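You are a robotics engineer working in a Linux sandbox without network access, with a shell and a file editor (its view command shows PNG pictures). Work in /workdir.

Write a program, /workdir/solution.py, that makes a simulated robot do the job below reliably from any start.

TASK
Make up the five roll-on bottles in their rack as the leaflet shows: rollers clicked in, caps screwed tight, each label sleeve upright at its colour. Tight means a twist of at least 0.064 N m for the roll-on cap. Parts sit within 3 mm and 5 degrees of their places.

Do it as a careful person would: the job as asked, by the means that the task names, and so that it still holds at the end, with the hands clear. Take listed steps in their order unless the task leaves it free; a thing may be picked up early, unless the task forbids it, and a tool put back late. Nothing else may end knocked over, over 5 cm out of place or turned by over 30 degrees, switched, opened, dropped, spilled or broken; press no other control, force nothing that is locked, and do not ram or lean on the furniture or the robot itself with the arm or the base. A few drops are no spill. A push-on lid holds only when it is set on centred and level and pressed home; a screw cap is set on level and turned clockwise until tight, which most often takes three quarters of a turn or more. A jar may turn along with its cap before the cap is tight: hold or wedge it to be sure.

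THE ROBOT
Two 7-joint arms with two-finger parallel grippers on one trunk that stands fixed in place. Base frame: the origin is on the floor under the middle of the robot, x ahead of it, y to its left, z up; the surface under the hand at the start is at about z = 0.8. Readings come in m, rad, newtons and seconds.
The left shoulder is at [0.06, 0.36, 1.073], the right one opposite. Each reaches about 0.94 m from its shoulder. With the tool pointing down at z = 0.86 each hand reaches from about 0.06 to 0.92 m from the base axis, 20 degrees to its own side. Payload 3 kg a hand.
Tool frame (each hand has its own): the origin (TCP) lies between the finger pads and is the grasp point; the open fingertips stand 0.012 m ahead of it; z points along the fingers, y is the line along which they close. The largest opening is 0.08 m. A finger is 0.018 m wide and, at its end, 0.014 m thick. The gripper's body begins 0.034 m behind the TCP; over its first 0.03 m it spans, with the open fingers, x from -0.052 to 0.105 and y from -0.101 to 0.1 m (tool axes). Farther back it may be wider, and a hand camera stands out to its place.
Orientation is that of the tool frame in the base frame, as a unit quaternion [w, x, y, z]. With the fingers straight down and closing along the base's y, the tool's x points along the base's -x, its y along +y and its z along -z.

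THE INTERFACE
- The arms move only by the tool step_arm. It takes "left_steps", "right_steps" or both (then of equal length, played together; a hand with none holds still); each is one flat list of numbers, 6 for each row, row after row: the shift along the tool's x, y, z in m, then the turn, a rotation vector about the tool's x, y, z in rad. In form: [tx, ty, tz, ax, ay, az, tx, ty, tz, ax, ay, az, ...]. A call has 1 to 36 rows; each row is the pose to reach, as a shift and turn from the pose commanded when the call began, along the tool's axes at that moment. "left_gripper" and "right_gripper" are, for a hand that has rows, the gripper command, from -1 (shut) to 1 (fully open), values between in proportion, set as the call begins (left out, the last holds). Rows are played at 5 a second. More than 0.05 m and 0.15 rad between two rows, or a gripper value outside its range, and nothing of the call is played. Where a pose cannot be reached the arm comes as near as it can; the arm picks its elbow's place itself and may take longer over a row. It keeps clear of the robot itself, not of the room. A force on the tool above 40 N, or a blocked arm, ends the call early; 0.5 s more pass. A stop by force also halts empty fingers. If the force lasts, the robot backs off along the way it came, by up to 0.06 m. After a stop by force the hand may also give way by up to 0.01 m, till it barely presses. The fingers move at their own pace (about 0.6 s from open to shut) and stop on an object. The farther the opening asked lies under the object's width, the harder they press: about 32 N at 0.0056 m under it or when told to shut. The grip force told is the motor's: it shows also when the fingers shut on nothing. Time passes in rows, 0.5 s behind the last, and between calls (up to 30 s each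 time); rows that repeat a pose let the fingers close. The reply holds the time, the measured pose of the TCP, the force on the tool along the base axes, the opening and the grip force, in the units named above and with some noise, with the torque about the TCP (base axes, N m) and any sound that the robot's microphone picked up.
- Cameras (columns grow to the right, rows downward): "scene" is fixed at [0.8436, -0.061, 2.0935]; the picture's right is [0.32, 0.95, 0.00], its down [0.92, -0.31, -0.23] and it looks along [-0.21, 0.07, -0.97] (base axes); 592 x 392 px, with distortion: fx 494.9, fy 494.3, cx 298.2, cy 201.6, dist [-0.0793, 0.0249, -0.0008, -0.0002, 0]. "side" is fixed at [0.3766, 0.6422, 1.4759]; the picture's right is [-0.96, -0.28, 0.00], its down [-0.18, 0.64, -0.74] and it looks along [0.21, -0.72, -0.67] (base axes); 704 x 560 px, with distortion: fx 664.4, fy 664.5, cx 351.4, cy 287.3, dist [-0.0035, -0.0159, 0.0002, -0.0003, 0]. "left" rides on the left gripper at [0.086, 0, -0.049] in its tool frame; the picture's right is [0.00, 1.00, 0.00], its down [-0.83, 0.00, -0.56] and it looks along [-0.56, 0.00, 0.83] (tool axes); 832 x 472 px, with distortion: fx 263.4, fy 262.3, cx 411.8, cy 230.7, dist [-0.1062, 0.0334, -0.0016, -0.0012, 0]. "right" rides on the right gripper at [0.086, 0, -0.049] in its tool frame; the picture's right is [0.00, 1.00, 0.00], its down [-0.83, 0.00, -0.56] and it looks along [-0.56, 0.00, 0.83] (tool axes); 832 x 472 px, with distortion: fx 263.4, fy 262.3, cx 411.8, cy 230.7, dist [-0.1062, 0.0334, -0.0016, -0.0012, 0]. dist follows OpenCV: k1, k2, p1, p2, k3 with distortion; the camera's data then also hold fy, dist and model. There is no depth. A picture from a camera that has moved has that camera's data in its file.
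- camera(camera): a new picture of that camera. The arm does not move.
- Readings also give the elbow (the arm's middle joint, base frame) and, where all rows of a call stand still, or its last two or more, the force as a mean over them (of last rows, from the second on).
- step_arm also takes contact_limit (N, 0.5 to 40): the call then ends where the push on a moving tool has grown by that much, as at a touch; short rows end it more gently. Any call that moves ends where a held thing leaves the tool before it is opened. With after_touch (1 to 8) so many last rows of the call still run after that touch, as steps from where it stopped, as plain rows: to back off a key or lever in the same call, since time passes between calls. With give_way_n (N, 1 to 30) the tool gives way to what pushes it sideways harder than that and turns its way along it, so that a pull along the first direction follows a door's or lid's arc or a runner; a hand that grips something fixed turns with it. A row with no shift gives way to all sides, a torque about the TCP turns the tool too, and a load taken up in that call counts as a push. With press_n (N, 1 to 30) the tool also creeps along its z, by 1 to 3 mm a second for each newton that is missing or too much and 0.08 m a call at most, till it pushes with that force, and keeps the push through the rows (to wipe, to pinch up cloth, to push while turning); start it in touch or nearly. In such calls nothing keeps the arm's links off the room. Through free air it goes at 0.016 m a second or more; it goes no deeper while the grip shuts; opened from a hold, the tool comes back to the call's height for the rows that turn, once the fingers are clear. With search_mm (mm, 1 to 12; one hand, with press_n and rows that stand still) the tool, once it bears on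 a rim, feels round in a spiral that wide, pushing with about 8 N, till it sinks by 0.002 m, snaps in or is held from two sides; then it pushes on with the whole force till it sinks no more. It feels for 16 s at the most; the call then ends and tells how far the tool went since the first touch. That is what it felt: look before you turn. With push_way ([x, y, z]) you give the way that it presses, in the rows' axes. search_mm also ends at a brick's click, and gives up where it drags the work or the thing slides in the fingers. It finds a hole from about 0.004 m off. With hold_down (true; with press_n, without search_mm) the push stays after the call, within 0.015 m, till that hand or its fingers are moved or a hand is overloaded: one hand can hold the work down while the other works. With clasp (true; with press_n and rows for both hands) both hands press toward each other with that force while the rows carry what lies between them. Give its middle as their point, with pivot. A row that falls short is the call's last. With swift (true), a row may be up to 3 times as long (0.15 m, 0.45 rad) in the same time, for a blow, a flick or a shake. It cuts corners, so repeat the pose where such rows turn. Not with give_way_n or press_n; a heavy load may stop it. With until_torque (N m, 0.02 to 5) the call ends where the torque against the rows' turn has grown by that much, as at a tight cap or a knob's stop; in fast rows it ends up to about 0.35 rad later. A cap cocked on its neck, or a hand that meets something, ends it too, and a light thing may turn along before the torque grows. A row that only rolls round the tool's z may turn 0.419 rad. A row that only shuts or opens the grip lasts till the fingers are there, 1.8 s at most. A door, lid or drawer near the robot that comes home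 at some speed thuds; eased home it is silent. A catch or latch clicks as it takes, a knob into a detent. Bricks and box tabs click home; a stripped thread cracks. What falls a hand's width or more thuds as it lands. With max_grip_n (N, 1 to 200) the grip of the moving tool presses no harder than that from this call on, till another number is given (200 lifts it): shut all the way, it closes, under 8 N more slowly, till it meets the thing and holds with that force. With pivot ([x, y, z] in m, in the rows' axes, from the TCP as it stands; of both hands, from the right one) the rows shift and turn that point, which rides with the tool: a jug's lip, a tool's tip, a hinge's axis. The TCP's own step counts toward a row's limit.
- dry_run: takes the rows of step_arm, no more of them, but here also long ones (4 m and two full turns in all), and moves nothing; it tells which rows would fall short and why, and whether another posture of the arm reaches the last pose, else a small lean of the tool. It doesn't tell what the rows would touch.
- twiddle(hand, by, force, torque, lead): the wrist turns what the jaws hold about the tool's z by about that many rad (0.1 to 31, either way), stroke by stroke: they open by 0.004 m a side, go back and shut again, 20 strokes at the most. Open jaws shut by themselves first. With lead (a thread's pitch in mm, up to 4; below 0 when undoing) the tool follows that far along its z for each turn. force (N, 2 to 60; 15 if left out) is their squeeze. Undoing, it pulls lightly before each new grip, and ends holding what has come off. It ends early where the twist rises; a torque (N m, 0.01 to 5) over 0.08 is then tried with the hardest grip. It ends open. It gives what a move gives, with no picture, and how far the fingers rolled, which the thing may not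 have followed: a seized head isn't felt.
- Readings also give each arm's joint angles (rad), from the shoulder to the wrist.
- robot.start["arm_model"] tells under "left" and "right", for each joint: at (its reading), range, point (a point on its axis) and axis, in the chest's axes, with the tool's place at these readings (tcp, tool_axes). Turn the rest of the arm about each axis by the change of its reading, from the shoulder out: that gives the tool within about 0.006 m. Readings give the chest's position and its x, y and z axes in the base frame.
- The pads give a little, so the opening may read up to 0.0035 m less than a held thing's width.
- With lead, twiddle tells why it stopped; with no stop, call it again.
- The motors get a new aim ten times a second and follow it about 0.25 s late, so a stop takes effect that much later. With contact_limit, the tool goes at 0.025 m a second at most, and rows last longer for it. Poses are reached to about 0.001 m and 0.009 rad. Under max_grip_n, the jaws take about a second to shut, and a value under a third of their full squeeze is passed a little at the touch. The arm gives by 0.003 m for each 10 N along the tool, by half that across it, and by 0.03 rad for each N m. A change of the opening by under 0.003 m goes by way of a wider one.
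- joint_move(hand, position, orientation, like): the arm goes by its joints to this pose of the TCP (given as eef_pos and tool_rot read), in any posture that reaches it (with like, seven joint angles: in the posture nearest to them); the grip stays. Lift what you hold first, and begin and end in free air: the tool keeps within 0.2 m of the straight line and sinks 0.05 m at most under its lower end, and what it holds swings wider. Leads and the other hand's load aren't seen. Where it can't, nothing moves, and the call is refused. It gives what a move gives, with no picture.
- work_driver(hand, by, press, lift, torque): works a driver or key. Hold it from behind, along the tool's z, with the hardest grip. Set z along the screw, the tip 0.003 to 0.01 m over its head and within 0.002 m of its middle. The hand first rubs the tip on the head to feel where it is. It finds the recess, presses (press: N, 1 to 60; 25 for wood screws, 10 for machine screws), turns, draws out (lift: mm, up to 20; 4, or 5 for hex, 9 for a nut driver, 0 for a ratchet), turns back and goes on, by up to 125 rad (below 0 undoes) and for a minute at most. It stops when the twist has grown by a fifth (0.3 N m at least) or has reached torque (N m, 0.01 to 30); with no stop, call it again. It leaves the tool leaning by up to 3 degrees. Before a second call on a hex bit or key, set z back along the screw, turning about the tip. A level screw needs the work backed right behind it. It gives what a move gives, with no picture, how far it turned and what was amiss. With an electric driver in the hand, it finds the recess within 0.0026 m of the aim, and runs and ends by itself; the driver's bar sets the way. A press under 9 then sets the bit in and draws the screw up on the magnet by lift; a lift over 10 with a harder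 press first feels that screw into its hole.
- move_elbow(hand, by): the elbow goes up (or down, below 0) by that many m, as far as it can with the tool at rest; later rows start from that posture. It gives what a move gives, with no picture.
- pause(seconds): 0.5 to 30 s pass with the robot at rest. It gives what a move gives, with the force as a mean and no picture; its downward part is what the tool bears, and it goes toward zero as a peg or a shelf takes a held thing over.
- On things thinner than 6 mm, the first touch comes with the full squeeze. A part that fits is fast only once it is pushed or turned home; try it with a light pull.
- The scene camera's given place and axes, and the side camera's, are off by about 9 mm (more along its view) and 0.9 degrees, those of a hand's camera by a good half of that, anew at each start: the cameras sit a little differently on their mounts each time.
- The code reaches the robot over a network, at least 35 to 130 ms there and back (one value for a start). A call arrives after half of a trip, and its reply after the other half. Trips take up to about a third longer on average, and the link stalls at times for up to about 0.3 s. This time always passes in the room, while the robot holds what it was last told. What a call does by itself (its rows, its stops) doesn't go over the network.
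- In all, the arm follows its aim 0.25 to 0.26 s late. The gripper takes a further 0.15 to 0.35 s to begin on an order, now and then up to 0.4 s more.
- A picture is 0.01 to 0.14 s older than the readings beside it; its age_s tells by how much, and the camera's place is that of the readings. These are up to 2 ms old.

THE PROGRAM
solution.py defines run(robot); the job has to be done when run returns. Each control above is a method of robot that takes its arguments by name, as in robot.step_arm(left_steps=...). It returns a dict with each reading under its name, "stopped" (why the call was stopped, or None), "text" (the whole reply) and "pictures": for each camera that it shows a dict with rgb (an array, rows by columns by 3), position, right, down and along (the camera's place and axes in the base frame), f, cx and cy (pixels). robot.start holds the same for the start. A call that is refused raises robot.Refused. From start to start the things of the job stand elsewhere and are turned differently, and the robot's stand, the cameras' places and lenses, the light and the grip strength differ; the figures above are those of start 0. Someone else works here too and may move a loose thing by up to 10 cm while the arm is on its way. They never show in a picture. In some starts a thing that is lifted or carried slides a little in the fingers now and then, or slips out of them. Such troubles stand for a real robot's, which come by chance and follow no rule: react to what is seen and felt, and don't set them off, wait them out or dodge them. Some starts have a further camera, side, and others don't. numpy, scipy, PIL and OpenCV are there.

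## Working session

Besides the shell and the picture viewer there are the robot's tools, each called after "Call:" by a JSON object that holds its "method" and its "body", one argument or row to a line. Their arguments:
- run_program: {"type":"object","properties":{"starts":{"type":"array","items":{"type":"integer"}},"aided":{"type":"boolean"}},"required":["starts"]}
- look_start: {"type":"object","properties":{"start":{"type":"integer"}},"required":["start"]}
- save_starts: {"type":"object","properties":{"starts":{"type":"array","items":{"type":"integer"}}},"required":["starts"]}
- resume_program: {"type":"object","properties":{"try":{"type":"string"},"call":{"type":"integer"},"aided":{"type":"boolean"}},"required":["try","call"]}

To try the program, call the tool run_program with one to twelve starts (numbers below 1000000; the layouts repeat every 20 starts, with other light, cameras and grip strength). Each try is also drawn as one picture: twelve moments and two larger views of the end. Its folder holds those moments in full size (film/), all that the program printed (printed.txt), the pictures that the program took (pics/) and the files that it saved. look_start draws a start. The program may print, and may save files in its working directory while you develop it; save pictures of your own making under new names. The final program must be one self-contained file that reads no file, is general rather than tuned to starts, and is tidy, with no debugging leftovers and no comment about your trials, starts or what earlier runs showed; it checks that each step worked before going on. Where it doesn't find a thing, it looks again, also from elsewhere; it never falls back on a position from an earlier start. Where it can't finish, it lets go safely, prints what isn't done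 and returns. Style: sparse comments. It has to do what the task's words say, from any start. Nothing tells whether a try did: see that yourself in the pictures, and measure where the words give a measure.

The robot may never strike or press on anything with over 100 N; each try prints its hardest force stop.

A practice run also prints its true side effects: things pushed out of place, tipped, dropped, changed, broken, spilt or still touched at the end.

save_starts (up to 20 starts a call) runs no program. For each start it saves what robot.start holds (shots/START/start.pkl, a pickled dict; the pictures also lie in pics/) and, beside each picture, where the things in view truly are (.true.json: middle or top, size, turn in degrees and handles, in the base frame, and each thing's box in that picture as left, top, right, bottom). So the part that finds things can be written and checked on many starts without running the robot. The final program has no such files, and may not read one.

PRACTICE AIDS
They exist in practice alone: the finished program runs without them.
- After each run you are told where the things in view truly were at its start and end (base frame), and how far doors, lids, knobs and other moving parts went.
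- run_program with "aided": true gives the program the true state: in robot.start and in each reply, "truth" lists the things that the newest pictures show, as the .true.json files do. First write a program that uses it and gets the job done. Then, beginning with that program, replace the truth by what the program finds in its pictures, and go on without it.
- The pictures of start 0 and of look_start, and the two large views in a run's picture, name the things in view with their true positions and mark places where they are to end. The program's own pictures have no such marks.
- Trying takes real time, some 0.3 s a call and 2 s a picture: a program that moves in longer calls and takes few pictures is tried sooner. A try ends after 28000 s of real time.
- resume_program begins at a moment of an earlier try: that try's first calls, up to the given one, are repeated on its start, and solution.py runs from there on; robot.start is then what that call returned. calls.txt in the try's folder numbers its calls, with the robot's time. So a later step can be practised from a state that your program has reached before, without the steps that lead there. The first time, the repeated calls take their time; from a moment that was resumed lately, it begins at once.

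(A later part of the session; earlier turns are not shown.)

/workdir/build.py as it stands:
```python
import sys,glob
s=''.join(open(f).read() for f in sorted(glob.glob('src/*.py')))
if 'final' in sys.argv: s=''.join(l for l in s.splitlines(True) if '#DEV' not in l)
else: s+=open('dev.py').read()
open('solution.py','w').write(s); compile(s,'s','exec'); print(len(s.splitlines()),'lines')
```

Call:
{"method": "run_program", "body": {
  "starts": [142,147,143,145,146,149,150,151,152,154,155,157],
  "aided": true
}}

```text
start 142: the program ran to its end; ended at 2216 s after 1141 calls; force stops 0; side effects: none; picture: runs/038_start142/film.png
truly, at the start (base frame, m): bottle rack middle [0.733, -0.029, 0.814], turned -88.0 degrees; roll-on bottle middle [0.55, 0.226, 0.834], turned -136.0 degrees; purple label sleeve middle [0.62, -0.062, 0.813], turned 156.0 degrees; roll-on bottle middle [0.582, 0.28, 0.834], turned 26.0 degrees; green label sleeve middle [0.617, 0.11, 0.813], turned -89.0 degrees; roll-on bottle middle [0.607, 0.228, 0.834], turned 55.0 degrees; yellow label sleeve middle [0.554, -0.155, 0.813], turned 18.0 degrees; roll-on bottle middle [0.72, 0.163, 0.834], turned -82.0 degrees; pink label sleeve middle [0.635, -0.004, 0.813], turned -77.0 degrees; roll-on bottle middle [0.681, 0.213, 0.834], turned 109.0 degrees; blue label sleeve middle [0.642, 0.048, 0.813], turned -85.0 degrees; roller insert middle [0.67, -0.078, 0.812], turned 145.0 degrees; roll-on cap middle [0.535, -0.229, 0.816], turned -104.0 degrees; roller insert middle [0.57, 0.164, 0.812], turned -98.0 degrees; roll-on cap middle [0.578, -0.262, 0.816], turned 91.0 degrees; roller insert middle [0.706, 0.26, 0.812], turned 163.0 degrees
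truly, at the end (base frame, m): bottle rack middle [0.732, -0.027, 0.814], turned -88.0 degrees; roll-on bottle middle [0.742, -0.126, 0.842], turned -167.0 degrees; purple label sleeve middle [0.737, 0.074, 0.841], turned 120.0 degrees; roll-on bottle middle [0.741, -0.076, 0.842], turned -32.0 degrees; green label sleeve middle [0.738, 0.024, 0.841], turned -132.0 degrees; roll-on bottle middle [0.739, -0.026, 0.842], turned 91.0 degrees; yellow label sleeve middle [0.554, -0.155, 0.813], turned 18.0 degrees; roll-on bottle middle [0.738, 0.024, 0.842], turned -123.0 degrees; pink label sleeve middle [0.741, -0.076, 0.841], turned -135.0 degrees; roll-on bottle middle [0.737, 0.074, 0.842], turned 91.0 degrees; blue label sleeve middle [0.742, -0.126, 0.841], turned -54.0 degrees; roller insert middle [0.741, -0.076, 0.88], turned 126.0 degrees; roll-on cap middle [0.681, -0.029, 0.812], turned -87.0 degrees; roller insert middle [0.737, 0.074, 0.88], turned -115.0 degrees; roll-on cap middle [0.738, 0.024, 0.881], turned 112.0 degrees; roller insert middle [0.787, 0.164, 0.812], turned 167.0 degrees
Setback: the bottle is not in the fingers.
Setback: the bottle is not in the fingers.
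Setback: the roller is not in the fingers.
Setback: the blue sleeve is not between the fingers.
Setback: a roller is out of reach.
Setback: a roller is out of reach.
Setback: a roller is out of reach.
Setback: a roller is out of reach.
Setback: a roller is out of reach.
Setback: a roller is out of reach.
Setback: the cap is not in the fingers.
Setback: a roller is out of reach.
Setback: a roller is out of reach.
Setback: a roller is out of reach.
Setback: a roller is out of reach.
Setback: a roller is out of reach.
Setback: a roller is out of reach.
Setback: a roller is out of reach.
Not done: roller at yellow, cap at yellow, sleeve at yellow

start 147: the program ran to its end; ended at 1797 s after 1020 calls; force stops 0; side effects: none; picture: runs/038_start147/film.png
truly, at the start (base frame, m): bottle rack middle [0.736, 0.039, 0.814], turned -90.0 degrees; roll-on bottle middle [0.596, 0.321, 0.834], turned -111.0 degrees; purple label sleeve middle [0.628, -0.018, 0.813], turned -95.0 degrees; roll-on bottle middle [0.54, 0.246, 0.834], turned -137.0 degrees; green label sleeve middle [0.609, 0.196, 0.813], turned -90.0 degrees; roll-on bottle middle [0.597, 0.262, 0.834], turned 47.0 degrees; yellow label sleeve middle [0.624, -0.075, 0.813], turned -121.0 degrees; roll-on bottle middle [0.672, 0.273, 0.834], turned -51.0 degrees; pink label sleeve middle [0.615, 0.049, 0.813], turned 164.0 degrees; roll-on bottle middle [0.744, 0.234, 0.834], turned -142.0 degrees; blue label sleeve middle [0.656, 0.16, 0.813], turned -81.0 degrees; roller insert middle [0.562, 0.197, 0.812], turned 161.0 degrees; roll-on cap middle [0.599, -0.179, 0.816], turned 155.0 degrees; roller insert middle [0.683, 0.227, 0.812], turned -92.0 degrees; roll-on cap middle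 [0.588, -0.348, 0.816], turned -70.0 degrees; roller insert middle [0.574, -0.064, 0.812], turned 128.0 degrees
truly, at the end (base frame, m): bottle rack middle [0.738, 0.04, 0.814], turned -91.0 degrees; roll-on bottle middle [0.746, 0.04, 0.842], turned -134.0 degrees; purple label sleeve middle [0.747, 0.14, 0.841], turned -97.0 degrees; roll-on bottle middle [0.744, -0.06, 0.842], turned -154.0 degrees; green label sleeve middle [0.746, 0.09, 0.841], turned -53.0 degrees; roll-on bottle middle [0.745, -0.01, 0.842], turned -31.0 degrees; yellow label sleeve middle [0.746, 0.04, 0.841], turned -88.0 degrees; roll-on bottle middle [0.747, 0.09, 0.842], turned -107.0 degrees; pink label sleeve middle [0.745, -0.01, 0.841], turned -157.0 degrees; roll-on bottle middle [0.747, 0.14, 0.842], turned -169.0 degrees; blue label sleeve middle [0.744, -0.06, 0.841], turned -129.0 degrees; roller insert middle [0.747, 0.14, 0.88], turned 134.0 degrees; roll-on cap middle [0.747, 0.09, 0.881], turned 101.0 degrees; roller insert middle [0.745, -0.01, 0.88], turned -81.0 degrees; roll-on cap middle [0.745, -0.01, 0.881], turned -121.0 degrees; roller insert middle [0.747, 0.09, 0.88], turned -179.0 degrees
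Setback: the bottle is not in the fingers.
Setback: the roller is not in the fingers.
Setback: the cap is not in the fingers.
Setback: the blue sleeve is not in the fingers.
All five bottles are made up.

start 143: the program ran to its end; ended at 1872 s after 1002 calls; force stops 0; side effects: none; picture: runs/038_start143/film.png
truly, at the start (base frame, m): bottle rack middle [0.788, 0.086, 0.814], turned -88.0 degrees; roll-on bottle middle [0.598, 0.259, 0.834], turned -90.0 degrees; purple label sleeve middle [0.663, 0.035, 0.813], turned -85.0 degrees; roll-on bottle middle [0.657, 0.331, 0.834], turned 135.0 degrees; green label sleeve middle [0.703, 0.222, 0.813], turned -111.0 degrees; roll-on bottle middle [0.738, 0.339, 0.834], turned 154.0 degrees; yellow label sleeve middle [0.717, -0.021, 0.813], turned 95.0 degrees; roll-on bottle middle [0.703, 0.28, 0.834], turned -88.0 degrees; pink label sleeve middle [0.691, 0.084, 0.813], turned -105.0 degrees; roll-on bottle middle [0.791, 0.342, 0.834], turned 125.0 degrees; blue label sleeve middle [0.707, 0.166, 0.813], turned 134.0 degrees; roller insert middle [0.652, 0.146, 0.812], turned -130.0 degrees; roll-on cap middle [0.576, -0.067, 0.816], turned -122.0 degrees; roller insert middle [0.696, -0.069, 0.812], turned -27.0 degrees; roll-on cap middle [0.709, -0.29, 0.816], turned -40.0 degrees; roller insert middle [0.653, -0.211, 0.812], turned -155.0 degrees
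truly, at the end (base frame, m): bottle rack middle [0.759, 0.075, 0.814], turned -88.0 degrees; roll-on bottle middle [0.769, -0.025, 0.842], turned 126.0 degrees; purple label sleeve middle [0.763, 0.176, 0.841], turned -148.0 degrees; roll-on bottle middle [0.767, 0.076, 0.842], turned 69.0 degrees; green label sleeve middle [0.766, 0.125, 0.841], turned -171.0 degrees; roll-on bottle middle [0.766, 0.125, 0.842], turned 87.0 degrees; yellow label sleeve middle [0.767, 0.075, 0.841], turned 115.0 degrees; roll-on bottle middle [0.769, 0.025, 0.842], turned -147.0 degrees; pink label sleeve middle [0.769, 0.025, 0.841], turned -111.0 degrees; roll-on bottle middle [0.763, 0.175, 0.842], turned 103.0 degrees; blue label sleeve middle [0.769, -0.025, 0.841], turned 65.0 degrees; roller insert middle [0.763, 0.175, 0.88], turned -152.0 degrees; roll-on cap middle [0.766, 0.125, 0.881], turned -172.0 degrees; roller insert middle [0.766, 0.125, 0.88], turned -85.0 degrees; roll-on cap middle [0.769, -0.025, 0.881], turned -55.0 degrees; roller insert middle [0.769, -0.025, 0.88], turned -177.0 degrees
Setback: the bottle is not in the fingers.
Setback: the roller is not in the fingers.
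Setback: the cap is not in the fingers.
Setback: the pink sleeve is not in the fingers.
All five bottles are made up.

start 145: the program ran to its end; ended at 2209 s after 1037 calls; force stops 0; side effects: rollon roller3 on the floor; picture: runs/038_start145/film.png
truly, at the start (base frame, m): bottle rack middle [0.721, -0.028, 0.814], turned -92.0 degrees; roll-on bottle middle [0.593, 0.142, 0.834], turned 129.0 degrees; purple label sleeve middle [0.626, -0.058, 0.813], turned -85.0 degrees; roll-on bottle middle [0.563, 0.328, 0.834], turned 69.0 degrees; green label sleeve middle [0.655, 0.142, 0.813], turned 6.0 degrees; roll-on bottle middle [0.635, 0.273, 0.834], turned 142.0 degrees; yellow label sleeve middle [0.65, -0.122, 0.813], turned 173.0 degrees; roll-on bottle middle [0.703, 0.187, 0.834], turned 59.0 degrees; pink label sleeve middle [0.64, 0.004, 0.813], turned -77.0 degrees; roll-on bottle middle [0.749, 0.179, 0.834], turned -2.0 degrees; blue label sleeve middle [0.619, 0.066, 0.813], turned -119.0 degrees; roller insert middle [0.682, 0.347, 0.812], turned -99.0 degrees; roll-on cap middle [0.637, -0.262, 0.816], turned -105.0 degrees; roller insert middle [0.593, -0.163, 0.812], turned 173.0 degrees; roll-on cap middle [0.645, -0.32, 0.816], turned -180.0 degrees; roller insert middle [0.583, 0.213, 0.812], turned 37.0 degrees
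truly, at the end (base frame, m): bottle rack middle [0.683, -0.024, 0.814], turned -92.0 degrees; roll-on bottle middle [0.689, -0.125, 0.842], turned 116.0 degrees; purple label sleeve middle [0.694, 0.075, 0.841], turned -90.0 degrees; roll-on bottle middle [0.691, -0.024, 0.842], turned 93.0 degrees; green label sleeve middle [0.655, 0.142, 0.813], turned 6.0 degrees; roll-on bottle middle [0.693, 0.025, 0.842], turned -175.0 degrees; yellow label sleeve middle [0.691, -0.024, 0.841], turned -168.0 degrees; roll-on bottle middle [0.69, -0.075, 0.842], turned 122.0 degrees; pink label sleeve middle [0.69, -0.074, 0.841], turned -61.0 degrees; roll-on bottle middle [0.694, 0.075, 0.842], turned -12.0 degrees; blue label sleeve middle [0.688, -0.124, 0.841], turned -143.0 degrees; roll-on cap middle [0.599, -0.167, 0.812], turned -39.0 degrees; roller insert middle [0.69, -0.075, 0.88], turned 160.0 degrees; roll-on cap middle [0.69, -0.075, 0.881], turned -130.0 degrees; roller insert middle [0.691, -0.024, 0.88], turned 18.0 degrees; roll-on cap middle [0.694, 0.075, 0.881], turned -72.0 degrees
Setback: the bottle is not in the fingers.
Setback: the roller is not in the fingers.
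Setback: the roller is not where it was seen.
Setback: a roller is missing.
Setback: a roller is missing.
Setback: a roller is missing.
Setback: a roller is missing.
Setback: a roller is missing.
Setback: the cap is not in the fingers.
Setback: the pink sleeve is not in the fingers.
Setback: a roller is missing.
Setback: the roller is not where it was seen.
Setback: a roller is missing.
Setback: a roller is missing.
Setback: a roller is missing.
Setback: a roller is missing.
Setback: a roller is missing.
Not done: roller at green, cap at green, sleeve at green

start 146: the program ran to its end; ended at 1972 s after 922 calls; force stops 0; side effects: none; picture: runs/038_start146/film.png
truly, at the start (base frame, m): bottle rack middle [0.714, 0.124, 0.814], turned -93.0 degrees; roll-on bottle middle [0.61, 0.424, 0.834], turned -84.0 degrees; purple label sleeve middle [0.631, 0.077, 0.813], turned -94.0 degrees; roll-on bottle middle [0.654, 0.471, 0.834], turned 42.0 degrees; green label sleeve middle [0.681, 0.291, 0.813], turned -84.0 degrees; roll-on bottle middle [0.58, 0.355, 0.834], turned 176.0 degrees; yellow label sleeve middle [0.637, -0.022, 0.813], turned -78.0 degrees; roll-on bottle middle [0.726, 0.323, 0.834], turned -92.0 degrees; pink label sleeve middle [0.617, 0.132, 0.813], turned -92.0 degrees; roll-on bottle middle [0.662, 0.34, 0.834], turned -40.0 degrees; blue label sleeve middle [0.639, 0.211, 0.813], turned -105.0 degrees; roller insert middle [0.513, 0.219, 0.812], turned 79.0 degrees; roll-on cap middle [0.54, 0.011, 0.816], turned 18.0 degrees; roller insert middle [0.685, 0.411, 0.812], turned 159.0 degrees; roll-on cap middle [0.566, -0.179, 0.816], turned 109.0 degrees; roller insert middle [0.576, 0.292, 0.812],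 turned 76.0 degrees
truly, at the end (base frame, m): bottle rack middle [0.715, 0.125, 0.814], turned -93.0 degrees; roll-on bottle middle [0.726, 0.174, 0.842], turned -59.0 degrees; purple label sleeve middle [0.728, 0.225, 0.841], turned -22.0 degrees; roll-on bottle middle [0.728, 0.225, 0.842], turned 30.0 degrees; green label sleeve middle [0.726, 0.174, 0.841], turned -37.0 degrees; roll-on bottle middle [0.581, 0.195, 0.823], turned -139.0 degrees; yellow label sleeve middle [0.723, 0.125, 0.841], turned -25.0 degrees; roll-on bottle middle [0.723, 0.125, 0.842], turned -40.0 degrees; pink label sleeve middle [0.719, 0.075, 0.841], turned -44.0 degrees; roll-on bottle middle [0.719, 0.075, 0.842], turned -13.0 degrees; blue label sleeve middle [0.617, 0.206, 0.815], turned -75.0 degrees; roller insert middle [0.503, 0.195, 0.808], turned 152.0 degrees; roll-on cap middle [0.726, 0.174, 0.881], turned 20.0 degrees; roller insert middle [0.728, 0.225, 0.88], turned 147.0 degrees; roll-on cap middle [0.723, 0.125, 0.881], turned 136.0 degrees; roller insert middle [0.726, 0.174, 0.88], turned 64.0 degrees
Setback: the bottle is not in the fingers.
Setback: a bottle is missing.
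Setback: a bottle is missing.
Setback: a bottle is missing.
Setback: a bottle is missing.
Setback: a bottle is missing.
Setback: a bottle is missing.
Setback: the roller is not in the fingers.
Setback: the yellow sleeve is not in the fingers.
Setback: a bottle is missing.
Setback: a bottle is missing.
Setback: a bottle is missing.
Setback: a bottle is missing.
Setback: a bottle is missing.
Setback: a bottle is missing.
Setback: a bottle is missing.
Not done: bottle at blue, roller at blue, cap at blue, sleeve at blue

start 149: the program ran to its end; ended at 2071 s after 984 calls; force stops 0; side effects: none; picture: runs/038_start149/film.png
truly, at the start (base frame, m): bottle rack middle [0.778, 0.1, 0.814], turned -90.0 degrees; roll-on bottle middle [0.587, 0.343, 0.834], turned -123.0 degrees; purple label sleeve middle [0.708, 0.032, 0.813], turned -108.0 degrees; roll-on bottle middle [0.696, 0.415, 0.834], turned 138.0 degrees; green label sleeve middle [0.686, 0.261, 0.813], turned 48.0 degrees; roll-on bottle middle [0.68, 0.319, 0.834], turned -100.0 degrees; yellow label sleeve middle [0.691, -0.054, 0.813], turned -74.0 degrees; roll-on bottle middle [0.747, 0.273, 0.834], turned -84.0 degrees; pink label sleeve middle [0.67, 0.111, 0.813], turned 57.0 degrees; roll-on bottle middle [0.762, 0.363, 0.834], turned -74.0 degrees; blue label sleeve middle [0.697, 0.192, 0.813], turned -95.0 degrees; roller insert middle [0.65, 0.36, 0.812], turned -11.0 degrees; roll-on cap middle [0.625, -0.041, 0.816], turned -25.0 degrees; roller insert middle [0.744, 0.311, 0.812], turned 105.0 degrees; roll-on cap middle [0.634, -0.176, 0.816], turned -69.0 degrees; roller insert middle [0.615, 0.24, 0.812], turned 19.0 degrees
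truly, at the end (base frame, m): bottle rack middle [0.755, 0.091, 0.814], turned -90.0 degrees; roll-on bottle middle [0.762, -0.009, 0.842], turned 174.0 degrees; purple label sleeve middle [0.763, 0.191, 0.841], turned -167.0 degrees; roll-on bottle middle [0.763, 0.141, 0.842], turned 79.0 degrees; green label sleeve middle [0.763, 0.141, 0.841], turned -8.0 degrees; roll-on bottle middle [0.762, 0.041, 0.842], turned -163.0 degrees; yellow label sleeve middle [0.762, 0.091, 0.841], turned -14.0 degrees; roll-on bottle middle [0.763, 0.091, 0.842], turned -125.0 degrees; pink label sleeve middle [0.762, 0.041, 0.841], turned -6.0 degrees; roll-on bottle middle [0.763, 0.191, 0.842], turned -95.0 degrees; blue label sleeve middle [0.762, -0.009, 0.841], turned -53.0 degrees; roller insert middle [0.763, 0.141, 0.88], turned -27.0 degrees; roll-on cap middle [0.763, 0.141, 0.881], turned 10.0 degrees; roller insert middle [0.763, 0.191, 0.88], turned 96.0 degrees; roll-on cap middle [0.763, 0.091, 0.881], turned -126.0 degrees; roller insert middle [0.763, 0.091, 0.88], turned -5.0 degrees
Setback: the bottle is not in the fingers.
Setback: the roller is not in the fingers.
Setback: the rack is out of reach.
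Setback: the rack is out of reach.
Setback: the rack is out of reach.
Setback: the rack is out of reach.
Setback: the rack is out of reach.
Setback: the rack is out of reach.
Setback: the rack is out of reach.
Setback: the cap is not in the fingers.
Setback: the green sleeve is not between the fingers.
Setback: the green sleeve is not in the fingers.
All five bottles are made up.

start 150: the program ran to its end; ended at 1686 s after 901 calls; force stops 0; side effects: none; picture: runs/038_start150/film.png
truly, at the start (base frame, m): bottle rack middle [0.775, 0.052, 0.814], turned -94.0 degrees; roll-on bottle middle [0.633, 0.305, 0.834], turned -106.0 degrees; purple label sleeve middle [0.669, -0.022, 0.813], turned -89.0 degrees; roll-on bottle middle [0.639, 0.255, 0.834], turned -120.0 degrees; green label sleeve middle [0.698, 0.166, 0.813], turned 166.0 degrees; roll-on bottle middle [0.663, 0.364, 0.834], turned 118.0 degrees; yellow label sleeve middle [0.682, -0.075, 0.813], turned -103.0 degrees; roll-on bottle middle [0.805, 0.229, 0.834], turned -13.0 degrees; pink label sleeve middle [0.659, 0.028, 0.813], turned -101.0 degrees; roll-on bottle middle [0.701, 0.287, 0.834], turned 41.0 degrees; blue label sleeve middle [0.688, 0.096, 0.813], turned -91.0 degrees; roller insert middle [0.763, 0.282, 0.812], turned -18.0 degrees; roll-on cap middle [0.596, -0.098, 0.816], turned -123.0 degrees; roller insert middle [0.635, 0.11, 0.812], turned 114.0 degrees; roll-on cap middle [0.674, -0.259, 0.816], turned -47.0 degrees; roller insert middle [0.567, 0.175, 0.812], turned 24.0 degrees
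truly, at the end (base frame, m): bottle rack middle [0.757, 0.06, 0.814], turned -94.0 degrees; roll-on bottle middle [0.765, 0.059, 0.842], turned -47.0 degrees; purple label sleeve middle [0.772, 0.16, 0.841], turned -1.0 degrees; roll-on bottle middle [0.762, 0.01, 0.842], turned -94.0 degrees; green label sleeve middle [0.769, 0.11, 0.841], turned -93.0 degrees; roll-on bottle middle [0.77, 0.11, 0.842], turned 141.0 degrees; yellow label sleeve middle [0.766, 0.06, 0.841], turned -49.0 degrees; roll-on bottle middle [0.773, 0.16, 0.842], turned -23.0 degrees; pink label sleeve middle [0.761, 0.01, 0.841], turned -48.0 degrees; roll-on bottle middle [0.757, -0.04, 0.842], turned 65.0 degrees; blue label sleeve middle [0.758, -0.04, 0.841], turned -31.0 degrees; roller insert middle [0.773, 0.16, 0.88], turned -10.0 degrees; roll-on cap middle [0.773, 0.16, 0.881], turned -123.0 degrees; roller insert middle [0.77, 0.11, 0.88], turned 101.0 degrees; roll-on cap middle [0.762, 0.01, 0.881], turned -52.0 degrees; roller insert middle [0.765, 0.059, 0.88], turned 11.0 degrees
Setback: the bottle is not in the fingers.
Setback: a bottle is missing.
Setback: the roller is not in the fingers.
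Setback: the cap is not in the fingers.
Setback: the green sleeve is not in the fingers.
All five bottles are made up.

start 151: the program ran to its end; ended at 1603 s after 889 calls; force stops 0; side effects: none; picture: runs/038_start151/film.png
truly, at the start (base frame, m): bottle rack middle [0.728, 0.1, 0.814], turned -90.0 degrees; roll-on bottle middle [0.662, 0.146, 0.834], turned 160.0 degrees; purple label sleeve middle [0.632, 0.029, 0.813], turned -112.0 degrees; roll-on bottle middle [0.564, 0.255, 0.834], turned 104.0 degrees; green label sleeve middle [0.636, 0.21, 0.813], turned -112.0 degrees; roll-on bottle middle [0.74, 0.334, 0.834], turned 94.0 degrees; yellow label sleeve middle [0.636, -0.025, 0.813], turned -89.0 degrees; roll-on bottle middle [0.636, 0.301, 0.834], turned -55.0 degrees; pink label sleeve middle [0.627, 0.08, 0.813], turned -91.0 degrees; roll-on bottle middle [0.653, 0.394, 0.834], turned 7.0 degrees; blue label sleeve middle [0.611, 0.139, 0.813], turned 61.0 degrees; roller insert middle [0.582, 0.313, 0.812], turned -136.0 degrees; roll-on cap middle [0.584, -0.044, 0.816], turned -63.0 degrees; roller insert middle [0.523, 0.288, 0.812], turned 176.0 degrees; roll-on cap middle [0.661, -0.317, 0.816], turned 165.0 degrees; roller insert middle [0.513, 0.12, 0.812], turned -121.0 degrees
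truly, at the end (base frame, m): bottle rack middle [0.728, 0.101, 0.814], turned -89.0 degrees; roll-on bottle middle [0.737, 0.001, 0.842], turned 104.0 degrees; purple label sleeve middle [0.734, 0.201, 0.841], turned -107.0 degrees; roll-on bottle middle [0.736, 0.05, 0.842], turned 53.0 degrees; green label sleeve middle [0.735, 0.151, 0.841], turned -156.0 degrees; roll-on bottle middle [0.735, 0.201, 0.842], turned 77.0 degrees; yellow label sleeve middle [0.736, 0.1, 0.841], turned -105.0 degrees; roll-on bottle middle [0.736, 0.101, 0.842], turned -123.0 degrees; pink label sleeve middle [0.736, 0.051, 0.841], turned -151.0 degrees; roll-on bottle middle [0.735, 0.151, 0.842], turned -56.0 degrees; blue label sleeve middle [0.737, 0.001, 0.841], turned 43.0 degrees; roller insert middle [0.735, 0.201, 0.88], turned -153.0 degrees; roll-on cap middle [0.735, 0.151, 0.881], turned -123.0 degrees; roller insert middle [0.735, 0.151, 0.88], turned 148.0 degrees; roll-on cap middle [0.737, 0.001, 0.881], turned 138.0 degrees; roller insert middle [0.736, 0.101, 0.88], turned -154.0 degrees
Setback: the bottle is not in the fingers.
Setback: the roller is not in the fingers.
Setback: the cap is not in the fingers.
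Setback: the green sleeve is not in the fingers.
All five bottles are made up.

start 152: the program ran to its end; ended at 2212 s after 1113 calls; force stops 0; side effects: none; picture: runs/038_start152/film.png
truly, at the start (base frame, m): bottle rack middle [0.728, 0.067, 0.814], turned -90.0 degrees; roll-on bottle middle [0.628, 0.358, 0.834], turned -5.0 degrees; purple label sleeve middle [0.613, -0.031, 0.813], turned -31.0 degrees; roll-on bottle middle [0.686, 0.375, 0.834], turned -103.0 degrees; green label sleeve middle [0.595, 0.226, 0.813], turned 27.0 degrees; roll-on bottle middle [0.655, 0.156, 0.834], turned 172.0 degrees; yellow label sleeve middle [0.652, -0.108, 0.813], turned -65.0 degrees; roll-on bottle middle [0.703, 0.248, 0.834], turned -81.0 degrees; pink label sleeve middle [0.653, 0.029, 0.813], turned -115.0 degrees; roll-on bottle middle [0.592, 0.313, 0.834], turned -119.0 degrees; blue label sleeve middle [0.625, 0.087, 0.813], turned -42.0 degrees; roller insert middle [0.513, -0.039, 0.812], turned 59.0 degrees; roll-on cap middle [0.569, -0.221, 0.816], turned 105.0 degrees; roller insert middle [0.678, -0.162, 0.812], turned -87.0 degrees; roll-on cap middle [0.645, -0.364, 0.816], turned 0.0 degrees; roller insert middle [0.568, -0.059, 0.812], turned 19.0 degrees
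truly, at the end (base frame, m): bottle rack middle [0.729, 0.067, 0.814], turned -90.0 degrees; roll-on bottle middle [0.737, 0.116, 0.842], turned 12.0 degrees; purple label sleeve middle [0.737, 0.167, 0.841], turned 4.0 degrees; roll-on bottle middle [0.737, 0.167, 0.842], turned -124.0 degrees; green label sleeve middle [0.737, 0.117, 0.841], turned -14.0 degrees; roll-on bottle middle [0.738, 0.017, 0.842], turned 122.0 degrees; yellow label sleeve middle [0.737, 0.066, 0.841], turned -50.0 degrees; roll-on bottle middle [0.738, 0.067, 0.842], turned -45.0 degrees; pink label sleeve middle [0.738, 0.017, 0.841], turned -151.0 degrees; roll-on bottle middle [0.738, -0.033, 0.842], turned 53.0 degrees; blue label sleeve middle [0.716, 0.043, 0.841], turned -31.0 degrees; roller insert middle [0.737, 0.116, 0.88], turned 42.0 degrees; roll-on cap middle [0.737, 0.167, 0.881], turned 91.0 degrees; roller insert middle [0.738, 0.017, 0.88], turned -115.0 degrees; roll-on cap middle [0.738, -0.033, 0.881], turned -12.0 degrees; roller insert middle [0.738, 0.067, 0.88], turned 87.0 degrees
Setback: the bottle is not in the fingers.
Setback: the roller is not in the fingers.
Setback: things have been moved.
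Setback: the cap is not in the fingers.
Setback: the blue sleeve is not in the fingers.
Setback: a sleeve is out of reach.
Setback: a sleeve is out of reach.
Setback: a sleeve is out of reach.
Setback: a sleeve is out of reach.
Setback: a sleeve is out of reach.
Setback: a sleeve is out of reach.
Setback: a sleeve is out of reach.
Setback: a sleeve is out of reach.
Setback: a sleeve is out of reach.
Setback: a sleeve is out of reach.
Setback: a sleeve is out of reach.
Setback: a sleeve is out of reach.
Setback: a sleeve is out of reach.
Setback: a sleeve is out of reach.
Not done: sleeve at blue

start 154: the program ran to its end; ended at 1585 s after 875 calls; force stops 0; side effects: none; picture: runs/038_start154/film.png
truly, at the start (base frame, m): bottle rack middle [0.716, 0.116, 0.814], turned -88.0 degrees; roll-on bottle middle [0.631, 0.377, 0.834], turned -67.0 degrees; purple label sleeve middle [0.619, 0.069, 0.813], turned -142.0 degrees; roll-on bottle middle [0.545, 0.348, 0.834], turned -76.0 degrees; green label sleeve middle [0.64, 0.26, 0.813], turned 155.0 degrees; roll-on bottle middle [0.593, 0.32, 0.834], turned 67.0 degrees; yellow label sleeve middle [0.676, -0.101, 0.813], turned 148.0 degrees; roll-on bottle middle [0.707, 0.291, 0.834], turned 108.0 degrees; pink label sleeve middle [0.644, 0.128, 0.813], turned -76.0 degrees; roll-on bottle middle [0.713, 0.373, 0.834], turned 53.0 degrees; blue label sleeve middle [0.643, 0.191, 0.813], turned -151.0 degrees; roller insert middle [0.762, 0.307, 0.812], turned 41.0 degrees; roll-on cap middle [0.53, -0.085, 0.816], turned -93.0 degrees; roller insert middle [0.617, 0.011, 0.812], turned -68.0 degrees; roll-on cap middle [0.611, -0.305, 0.816], turned -119.0 degrees; roller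 insert middle [0.609, 0.435, 0.812], turned -24.0 degrees
truly, at the end (base frame, m): bottle rack middle [0.717, 0.116, 0.814], turned -88.0 degrees; roll-on bottle middle [0.723, 0.216, 0.842], turned -77.0 degrees; purple label sleeve middle [0.723, 0.216, 0.841], turned -84.0 degrees; roll-on bottle middle [0.727, 0.067, 0.842], turned -135.0 degrees; green label sleeve middle [0.724, 0.166, 0.841], turned 96.0 degrees; roll-on bottle middle [0.725, 0.117, 0.842], turned 12.0 degrees; yellow label sleeve middle [0.725, 0.117, 0.841], turned 94.0 degrees; roll-on bottle middle [0.724, 0.166, 0.842], turned 58.0 degrees; pink label sleeve middle [0.727, 0.067, 0.841], turned -130.0 degrees; roll-on bottle middle [0.729, 0.017, 0.842], turned -146.0 degrees; blue label sleeve middle [0.729, 0.017, 0.841], turned 165.0 degrees; roller insert middle [0.723, 0.216, 0.88], turned 32.0 degrees; roll-on cap middle [0.723, 0.216, 0.881], turned -99.0 degrees; roller insert middle [0.727, 0.067, 0.88], turned -84.0 degrees; roll-on cap middle [0.727, 0.067, 0.881], turned -162.0 degrees; roller insert middle [0.729, 0.017, 0.88], turned -116.0 degrees
Setback: the bottle is not in the fingers.
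Setback: the bottle is not where it was seen.
Setback: the roller is not in the fingers.
Setback: the cap is not in the fingers.
Setback: the yellow sleeve is not in the fingers.
All five bottles are made up.

start 155: the program ran to its end; ended at 1910 s after 1014 calls; force stops 0; side effects: none; picture: runs/038_start155/film.png
truly, at the start (base frame, m): bottle rack middle [0.728, 0.041, 0.814], turned 94.0 degrees; roll-on bottle middle [0.523, 0.168, 0.834], turned -144.0 degrees; purple label sleeve middle [0.636, -0.054, 0.813], turned -98.0 degrees; roll-on bottle middle [0.559, 0.32, 0.834], turned 160.0 degrees; green label sleeve middle [0.628, 0.213, 0.813], turned -18.0 degrees; roll-on bottle middle [0.705, 0.273, 0.834], turned 115.0 degrees; yellow label sleeve middle [0.651, -0.13, 0.813], turned -88.0 degrees; roll-on bottle middle [0.632, 0.149, 0.834], turned -177.0 degrees; pink label sleeve middle [0.624, 0.024, 0.813], turned -105.0 degrees; roll-on bottle middle [0.544, 0.226, 0.834], turned 155.0 degrees; blue label sleeve middle [0.647, 0.084, 0.813], turned 67.0 degrees; roller insert middle [0.592, -0.109, 0.812], turned 13.0 degrees; roll-on cap middle [0.558, -0.214, 0.816], turned 75.0 degrees; roller insert middle [0.603, -0.194, 0.812], turned 100.0 degrees; roll-on cap middle [0.631, -0.343, 0.816], turned 145.0 degrees; roller insert middle [0.511, 0.066, 0.812], turned 129.0 degrees
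truly, at the end (base frame, m): bottle rack middle [0.723, 0.041, 0.814], turned 92.0 degrees; roll-on bottle middle [0.717, -0.01, 0.842], turned 170.0 degrees; purple label sleeve middle [0.719, -0.059, 0.841], turned -140.0 degrees; roll-on bottle middle [0.713, 0.091, 0.842], turned 106.0 degrees; green label sleeve middle [0.716, -0.01, 0.841], turned 76.0 degrees; roll-on bottle middle [0.71, 0.14, 0.842], turned 102.0 degrees; yellow label sleeve middle [0.715, 0.041, 0.841], turned 155.0 degrees; roll-on bottle middle [0.715, 0.041, 0.842], turned 124.0 degrees; pink label sleeve middle [0.713, 0.091, 0.841], turned -129.0 degrees; roll-on bottle middle [0.719, -0.059, 0.842], turned 131.0 degrees; blue label sleeve middle [0.71, 0.14, 0.841], turned 37.0 degrees; roller insert middle [0.713, 0.091, 0.88], turned -5.0 degrees; roll-on cap middle [0.71, 0.14, 0.881], turned 65.0 degrees; roller insert middle [0.715, 0.041, 0.88], turned 77.0 degrees; roll-on cap middle [0.719, -0.059, 0.881], turned 134.0 degrees; roller insert middle [0.717, -0.01, 0.88], turned 36.0 degrees
Setback: the bottle is not in the fingers.
Setback: the roller is not in the fingers.
Setback: the cap is not in the fingers.
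Setback: the sleeve does not go in.
Setback: the green sleeve is not in the fingers.
Setback: the sleeve does not go in.
All five bottles are made up.

start 157: the program ran to its end; ended at 1678 s after 902 calls; force stops 0; side effects: none; picture: runs/038_start157/film.png
truly, at the start (base frame, m): bottle rack middle [0.778, 0.05, 0.814], turned -90.0 degrees; roll-on bottle middle [0.66, 0.35, 0.834], turned -4.0 degrees; purple label sleeve middle [0.715, -0.047, 0.813], turned 92.0 degrees; roll-on bottle middle [0.589, 0.241, 0.834], turned -37.0 degrees; green label sleeve middle [0.719, 0.283, 0.813], turned -109.0 degrees; roll-on bottle middle [0.649, 0.28, 0.834], turned -110.0 degrees; yellow label sleeve middle [0.722, -0.123, 0.813], turned -81.0 degrees; roll-on bottle middle [0.785, 0.21, 0.834], turned -85.0 degrees; pink label sleeve middle [0.665, 0.036, 0.813], turned -167.0 degrees; roll-on bottle middle [0.745, 0.362, 0.834], turned 123.0 degrees; blue label sleeve middle [0.71, 0.173, 0.813], turned 162.0 degrees; roller insert middle [0.667, -0.119, 0.812], turned -101.0 degrees; roll-on cap middle [0.665, -0.204, 0.816], turned 118.0 degrees; roller insert middle [0.563, -0.048, 0.812], turned -122.0 degrees; roll-on cap middle [0.655, -0.322, 0.816], turned 155.0 degrees; roller insert middle [0.766, 0.291, 0.812], turned 142.0 degrees
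truly, at the end (base frame, m): bottle rack middle [0.758, 0.062, 0.814], turned -90.0 degrees; roll-on bottle middle [0.765, 0.112, 0.842], turned -56.0 degrees; purple label sleeve middle [0.765, 0.162, 0.841], turned 37.0 degrees; roll-on bottle middle [0.766, -0.038, 0.842], turned -11.0 degrees; green label sleeve middle [0.765, 0.112, 0.841], turned -175.0 degrees; roll-on bottle middle [0.766, 0.012, 0.842], turned -168.0 degrees; yellow label sleeve middle [0.766, 0.062, 0.841], turned 162.0 degrees; roll-on bottle middle [0.766, 0.062, 0.842], turned -155.0 degrees; pink label sleeve middle [0.766, 0.012, 0.841], turned -106.0 degrees; roll-on bottle middle [0.765, 0.162, 0.842], turned 123.0 degrees; blue label sleeve middle [0.766, -0.038, 0.841], turned 81.0 degrees; roller insert middle [0.766, 0.012, 0.88], turned -167.0 degrees; roll-on cap middle [0.765, 0.112, 0.881], turned 67.0 degrees; roller insert middle [0.766, 0.062, 0.88], turned -132.0 degrees; roll-on cap middle [0.766, -0.038, 0.881], turned 142.0 degrees; roller insert middle [0.765, 0.162, 0.88], turned 123.0 degrees
Setback: the bottle is not in the fingers.
Setback: the roller is not in the fingers.
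Setback: the cap is not in the fingers.
Setback: the yellow sleeve is not in the fingers.
Setback: the blue sleeve is not between the fingers.
All five bottles are made up.
```

```bash
cd /workdir && cp tmp/final_033.py solution.py
```

```text
(no output)
```

```bash
cd /workdir && python build.py final && python lint.py && wc -l solution.py && cp solution.py tmp/final_v9.py && head -60 solution.py
```

```text
1589 lines
unused globals {'run', 'hole', 'SLEEVE'}
unused attrs {'__init__'}
unknown attrs set()
long lines []
1589 solution.py
"""Make up five roll-on bottles in their rack: bottles, rollers, caps, then label sleeves."""
from collections import Counter
from contextlib import suppress
from copy import copy
from dataclasses import dataclass, field
from itertools import product

import cv2
import numpy as np
from scipy.ndimage import gaussian_filter1d
from scipy.optimize import least_squares, linear_sum_assignment
from scipy.spatial import cKDTree
from scipy.spatial.transform import Rotation

MM = 1e-3
TABLE_ABOUT = 0.8
UP = np.array([0.0, 0.0, 1.0])
TOOL_DOWN = np.diag([-1.0, 1.0, -1.0])
CAMERA_PLACE = np.array([0.086, 0.0, -0.049])
CAMERA_AXES = np.array([[0, 1, 0], [-0.8269, 0, -0.5624], [-0.5624, 0, 0.8269]]).T
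TIP, WIDE = 12 * MM, 80 * MM
WRIST_BACK, WRIST_ASIDE, WRIST_TURN, STRETCH = 0.207, 0.088, 2.55, 0.708

RACK_HALF = np.array([130, 33]) * MM
RACK_HEIGHT, HOLES = 28 * MM, range(5)
HOLE_PITCH, HOLE_ROW, HOLE_RADIUS = 50 * MM, 8 * MM, 12.6 * MM
LABEL_ROW, LABEL_HALF = -21 * MM, np.array([22.1, 9.0]) * MM
LEAFLET_HALF_WIDTH, LEAFLET_SLOPE, CLUTTER_HEIGHT = 0.23, 0.35, 13 * MM

# The steps in the leaflet's order, with the height of each part's foot over the table once it is in place.
SEATS = {"bottle": 8 * MM, "roller": 68 * MM, "cap": 64 * MM, "sleeve": 28 * MM}
MOUTHS = {"bottle": 28 * MM, "roller": 76 * MM, "cap": 92 * MM, "sleeve": 96 * MM}
RELEASE_SHORT = {"bottle": [0, 8 * MM], "roller": [1 * MM], "cap": [7 * MM], "sleeve": [16 * MM, 30 * MM, 45 * MM]}
# Middle and half width of the hue in degrees, and least saturation.
HUES = {"purple": (283, 28, 0.2), "green": (112, 35, 0.2), "yellow": (51, 8, 0.55), "pink": (354, 13, 0.2),
        "blue": (205, 28, 0.2)}
CAP_GRIP, CAP_TRAVEL, CAP_DOWN = 29 * MM, 7 * MM, 1.6 * MM
CAP_LEAD, CAP_TORQUE, CAP_PRESS = 3 * MM / (2 * np.pi), 0.09, 15
AMPLE_ROOM, NEAR_RACK, PATIENCE = 12 * MM, 0.45, 7
SLANTS, LOW_SLANTS = (0, 0.2, -0.2, 0.35, -0.35, 0.55, -0.55), (0, 0.35, -0.35, 0.65, -0.65)
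HEADINGS = [np.array([np.cos(angle), np.sin(angle), 0]) for angle in np.arange(16) * np.pi / 8]
NUDGES = np.array([[0, 0, 0], [1, 0, 0], [-1, 0, 0], [0, 1, 0], [0, -1, 0]]) * 0.7 * MM
# Distance ahead, height over the table and outward yaw of the hand in successive surveys.
SWEEPS = [(0.57, 0.19, 0), (0.65, 0.17, 0.4), (0.53, 0.16, -0.3)]
# Shift from the middle of the rack's top, yaw and lean.
CALIBRATION_VIEWS = [([-0.04, 0.07, 0.1], 1.1, 0), ([-0.04, 0.05, 0.1], -0.6, 0), ([-0.06, 0, 0.12], 0, -0.35),
                     ([-0.04, -0.07, 0.1], -1.1, 0), ([-0.03, -0.06, 0.09], 0.3, 0)]


def unit(v):
    return v / np.maximum(np.linalg.norm(v, axis=-1, keepdims=True), 1e-12)


def ramp(x, zero, one):
    return np.clip((x - zero) / (one - zero), 0, 1)


def wrap(angle):
    return (angle + np.pi) % (2 * np.pi) - np.pi
```

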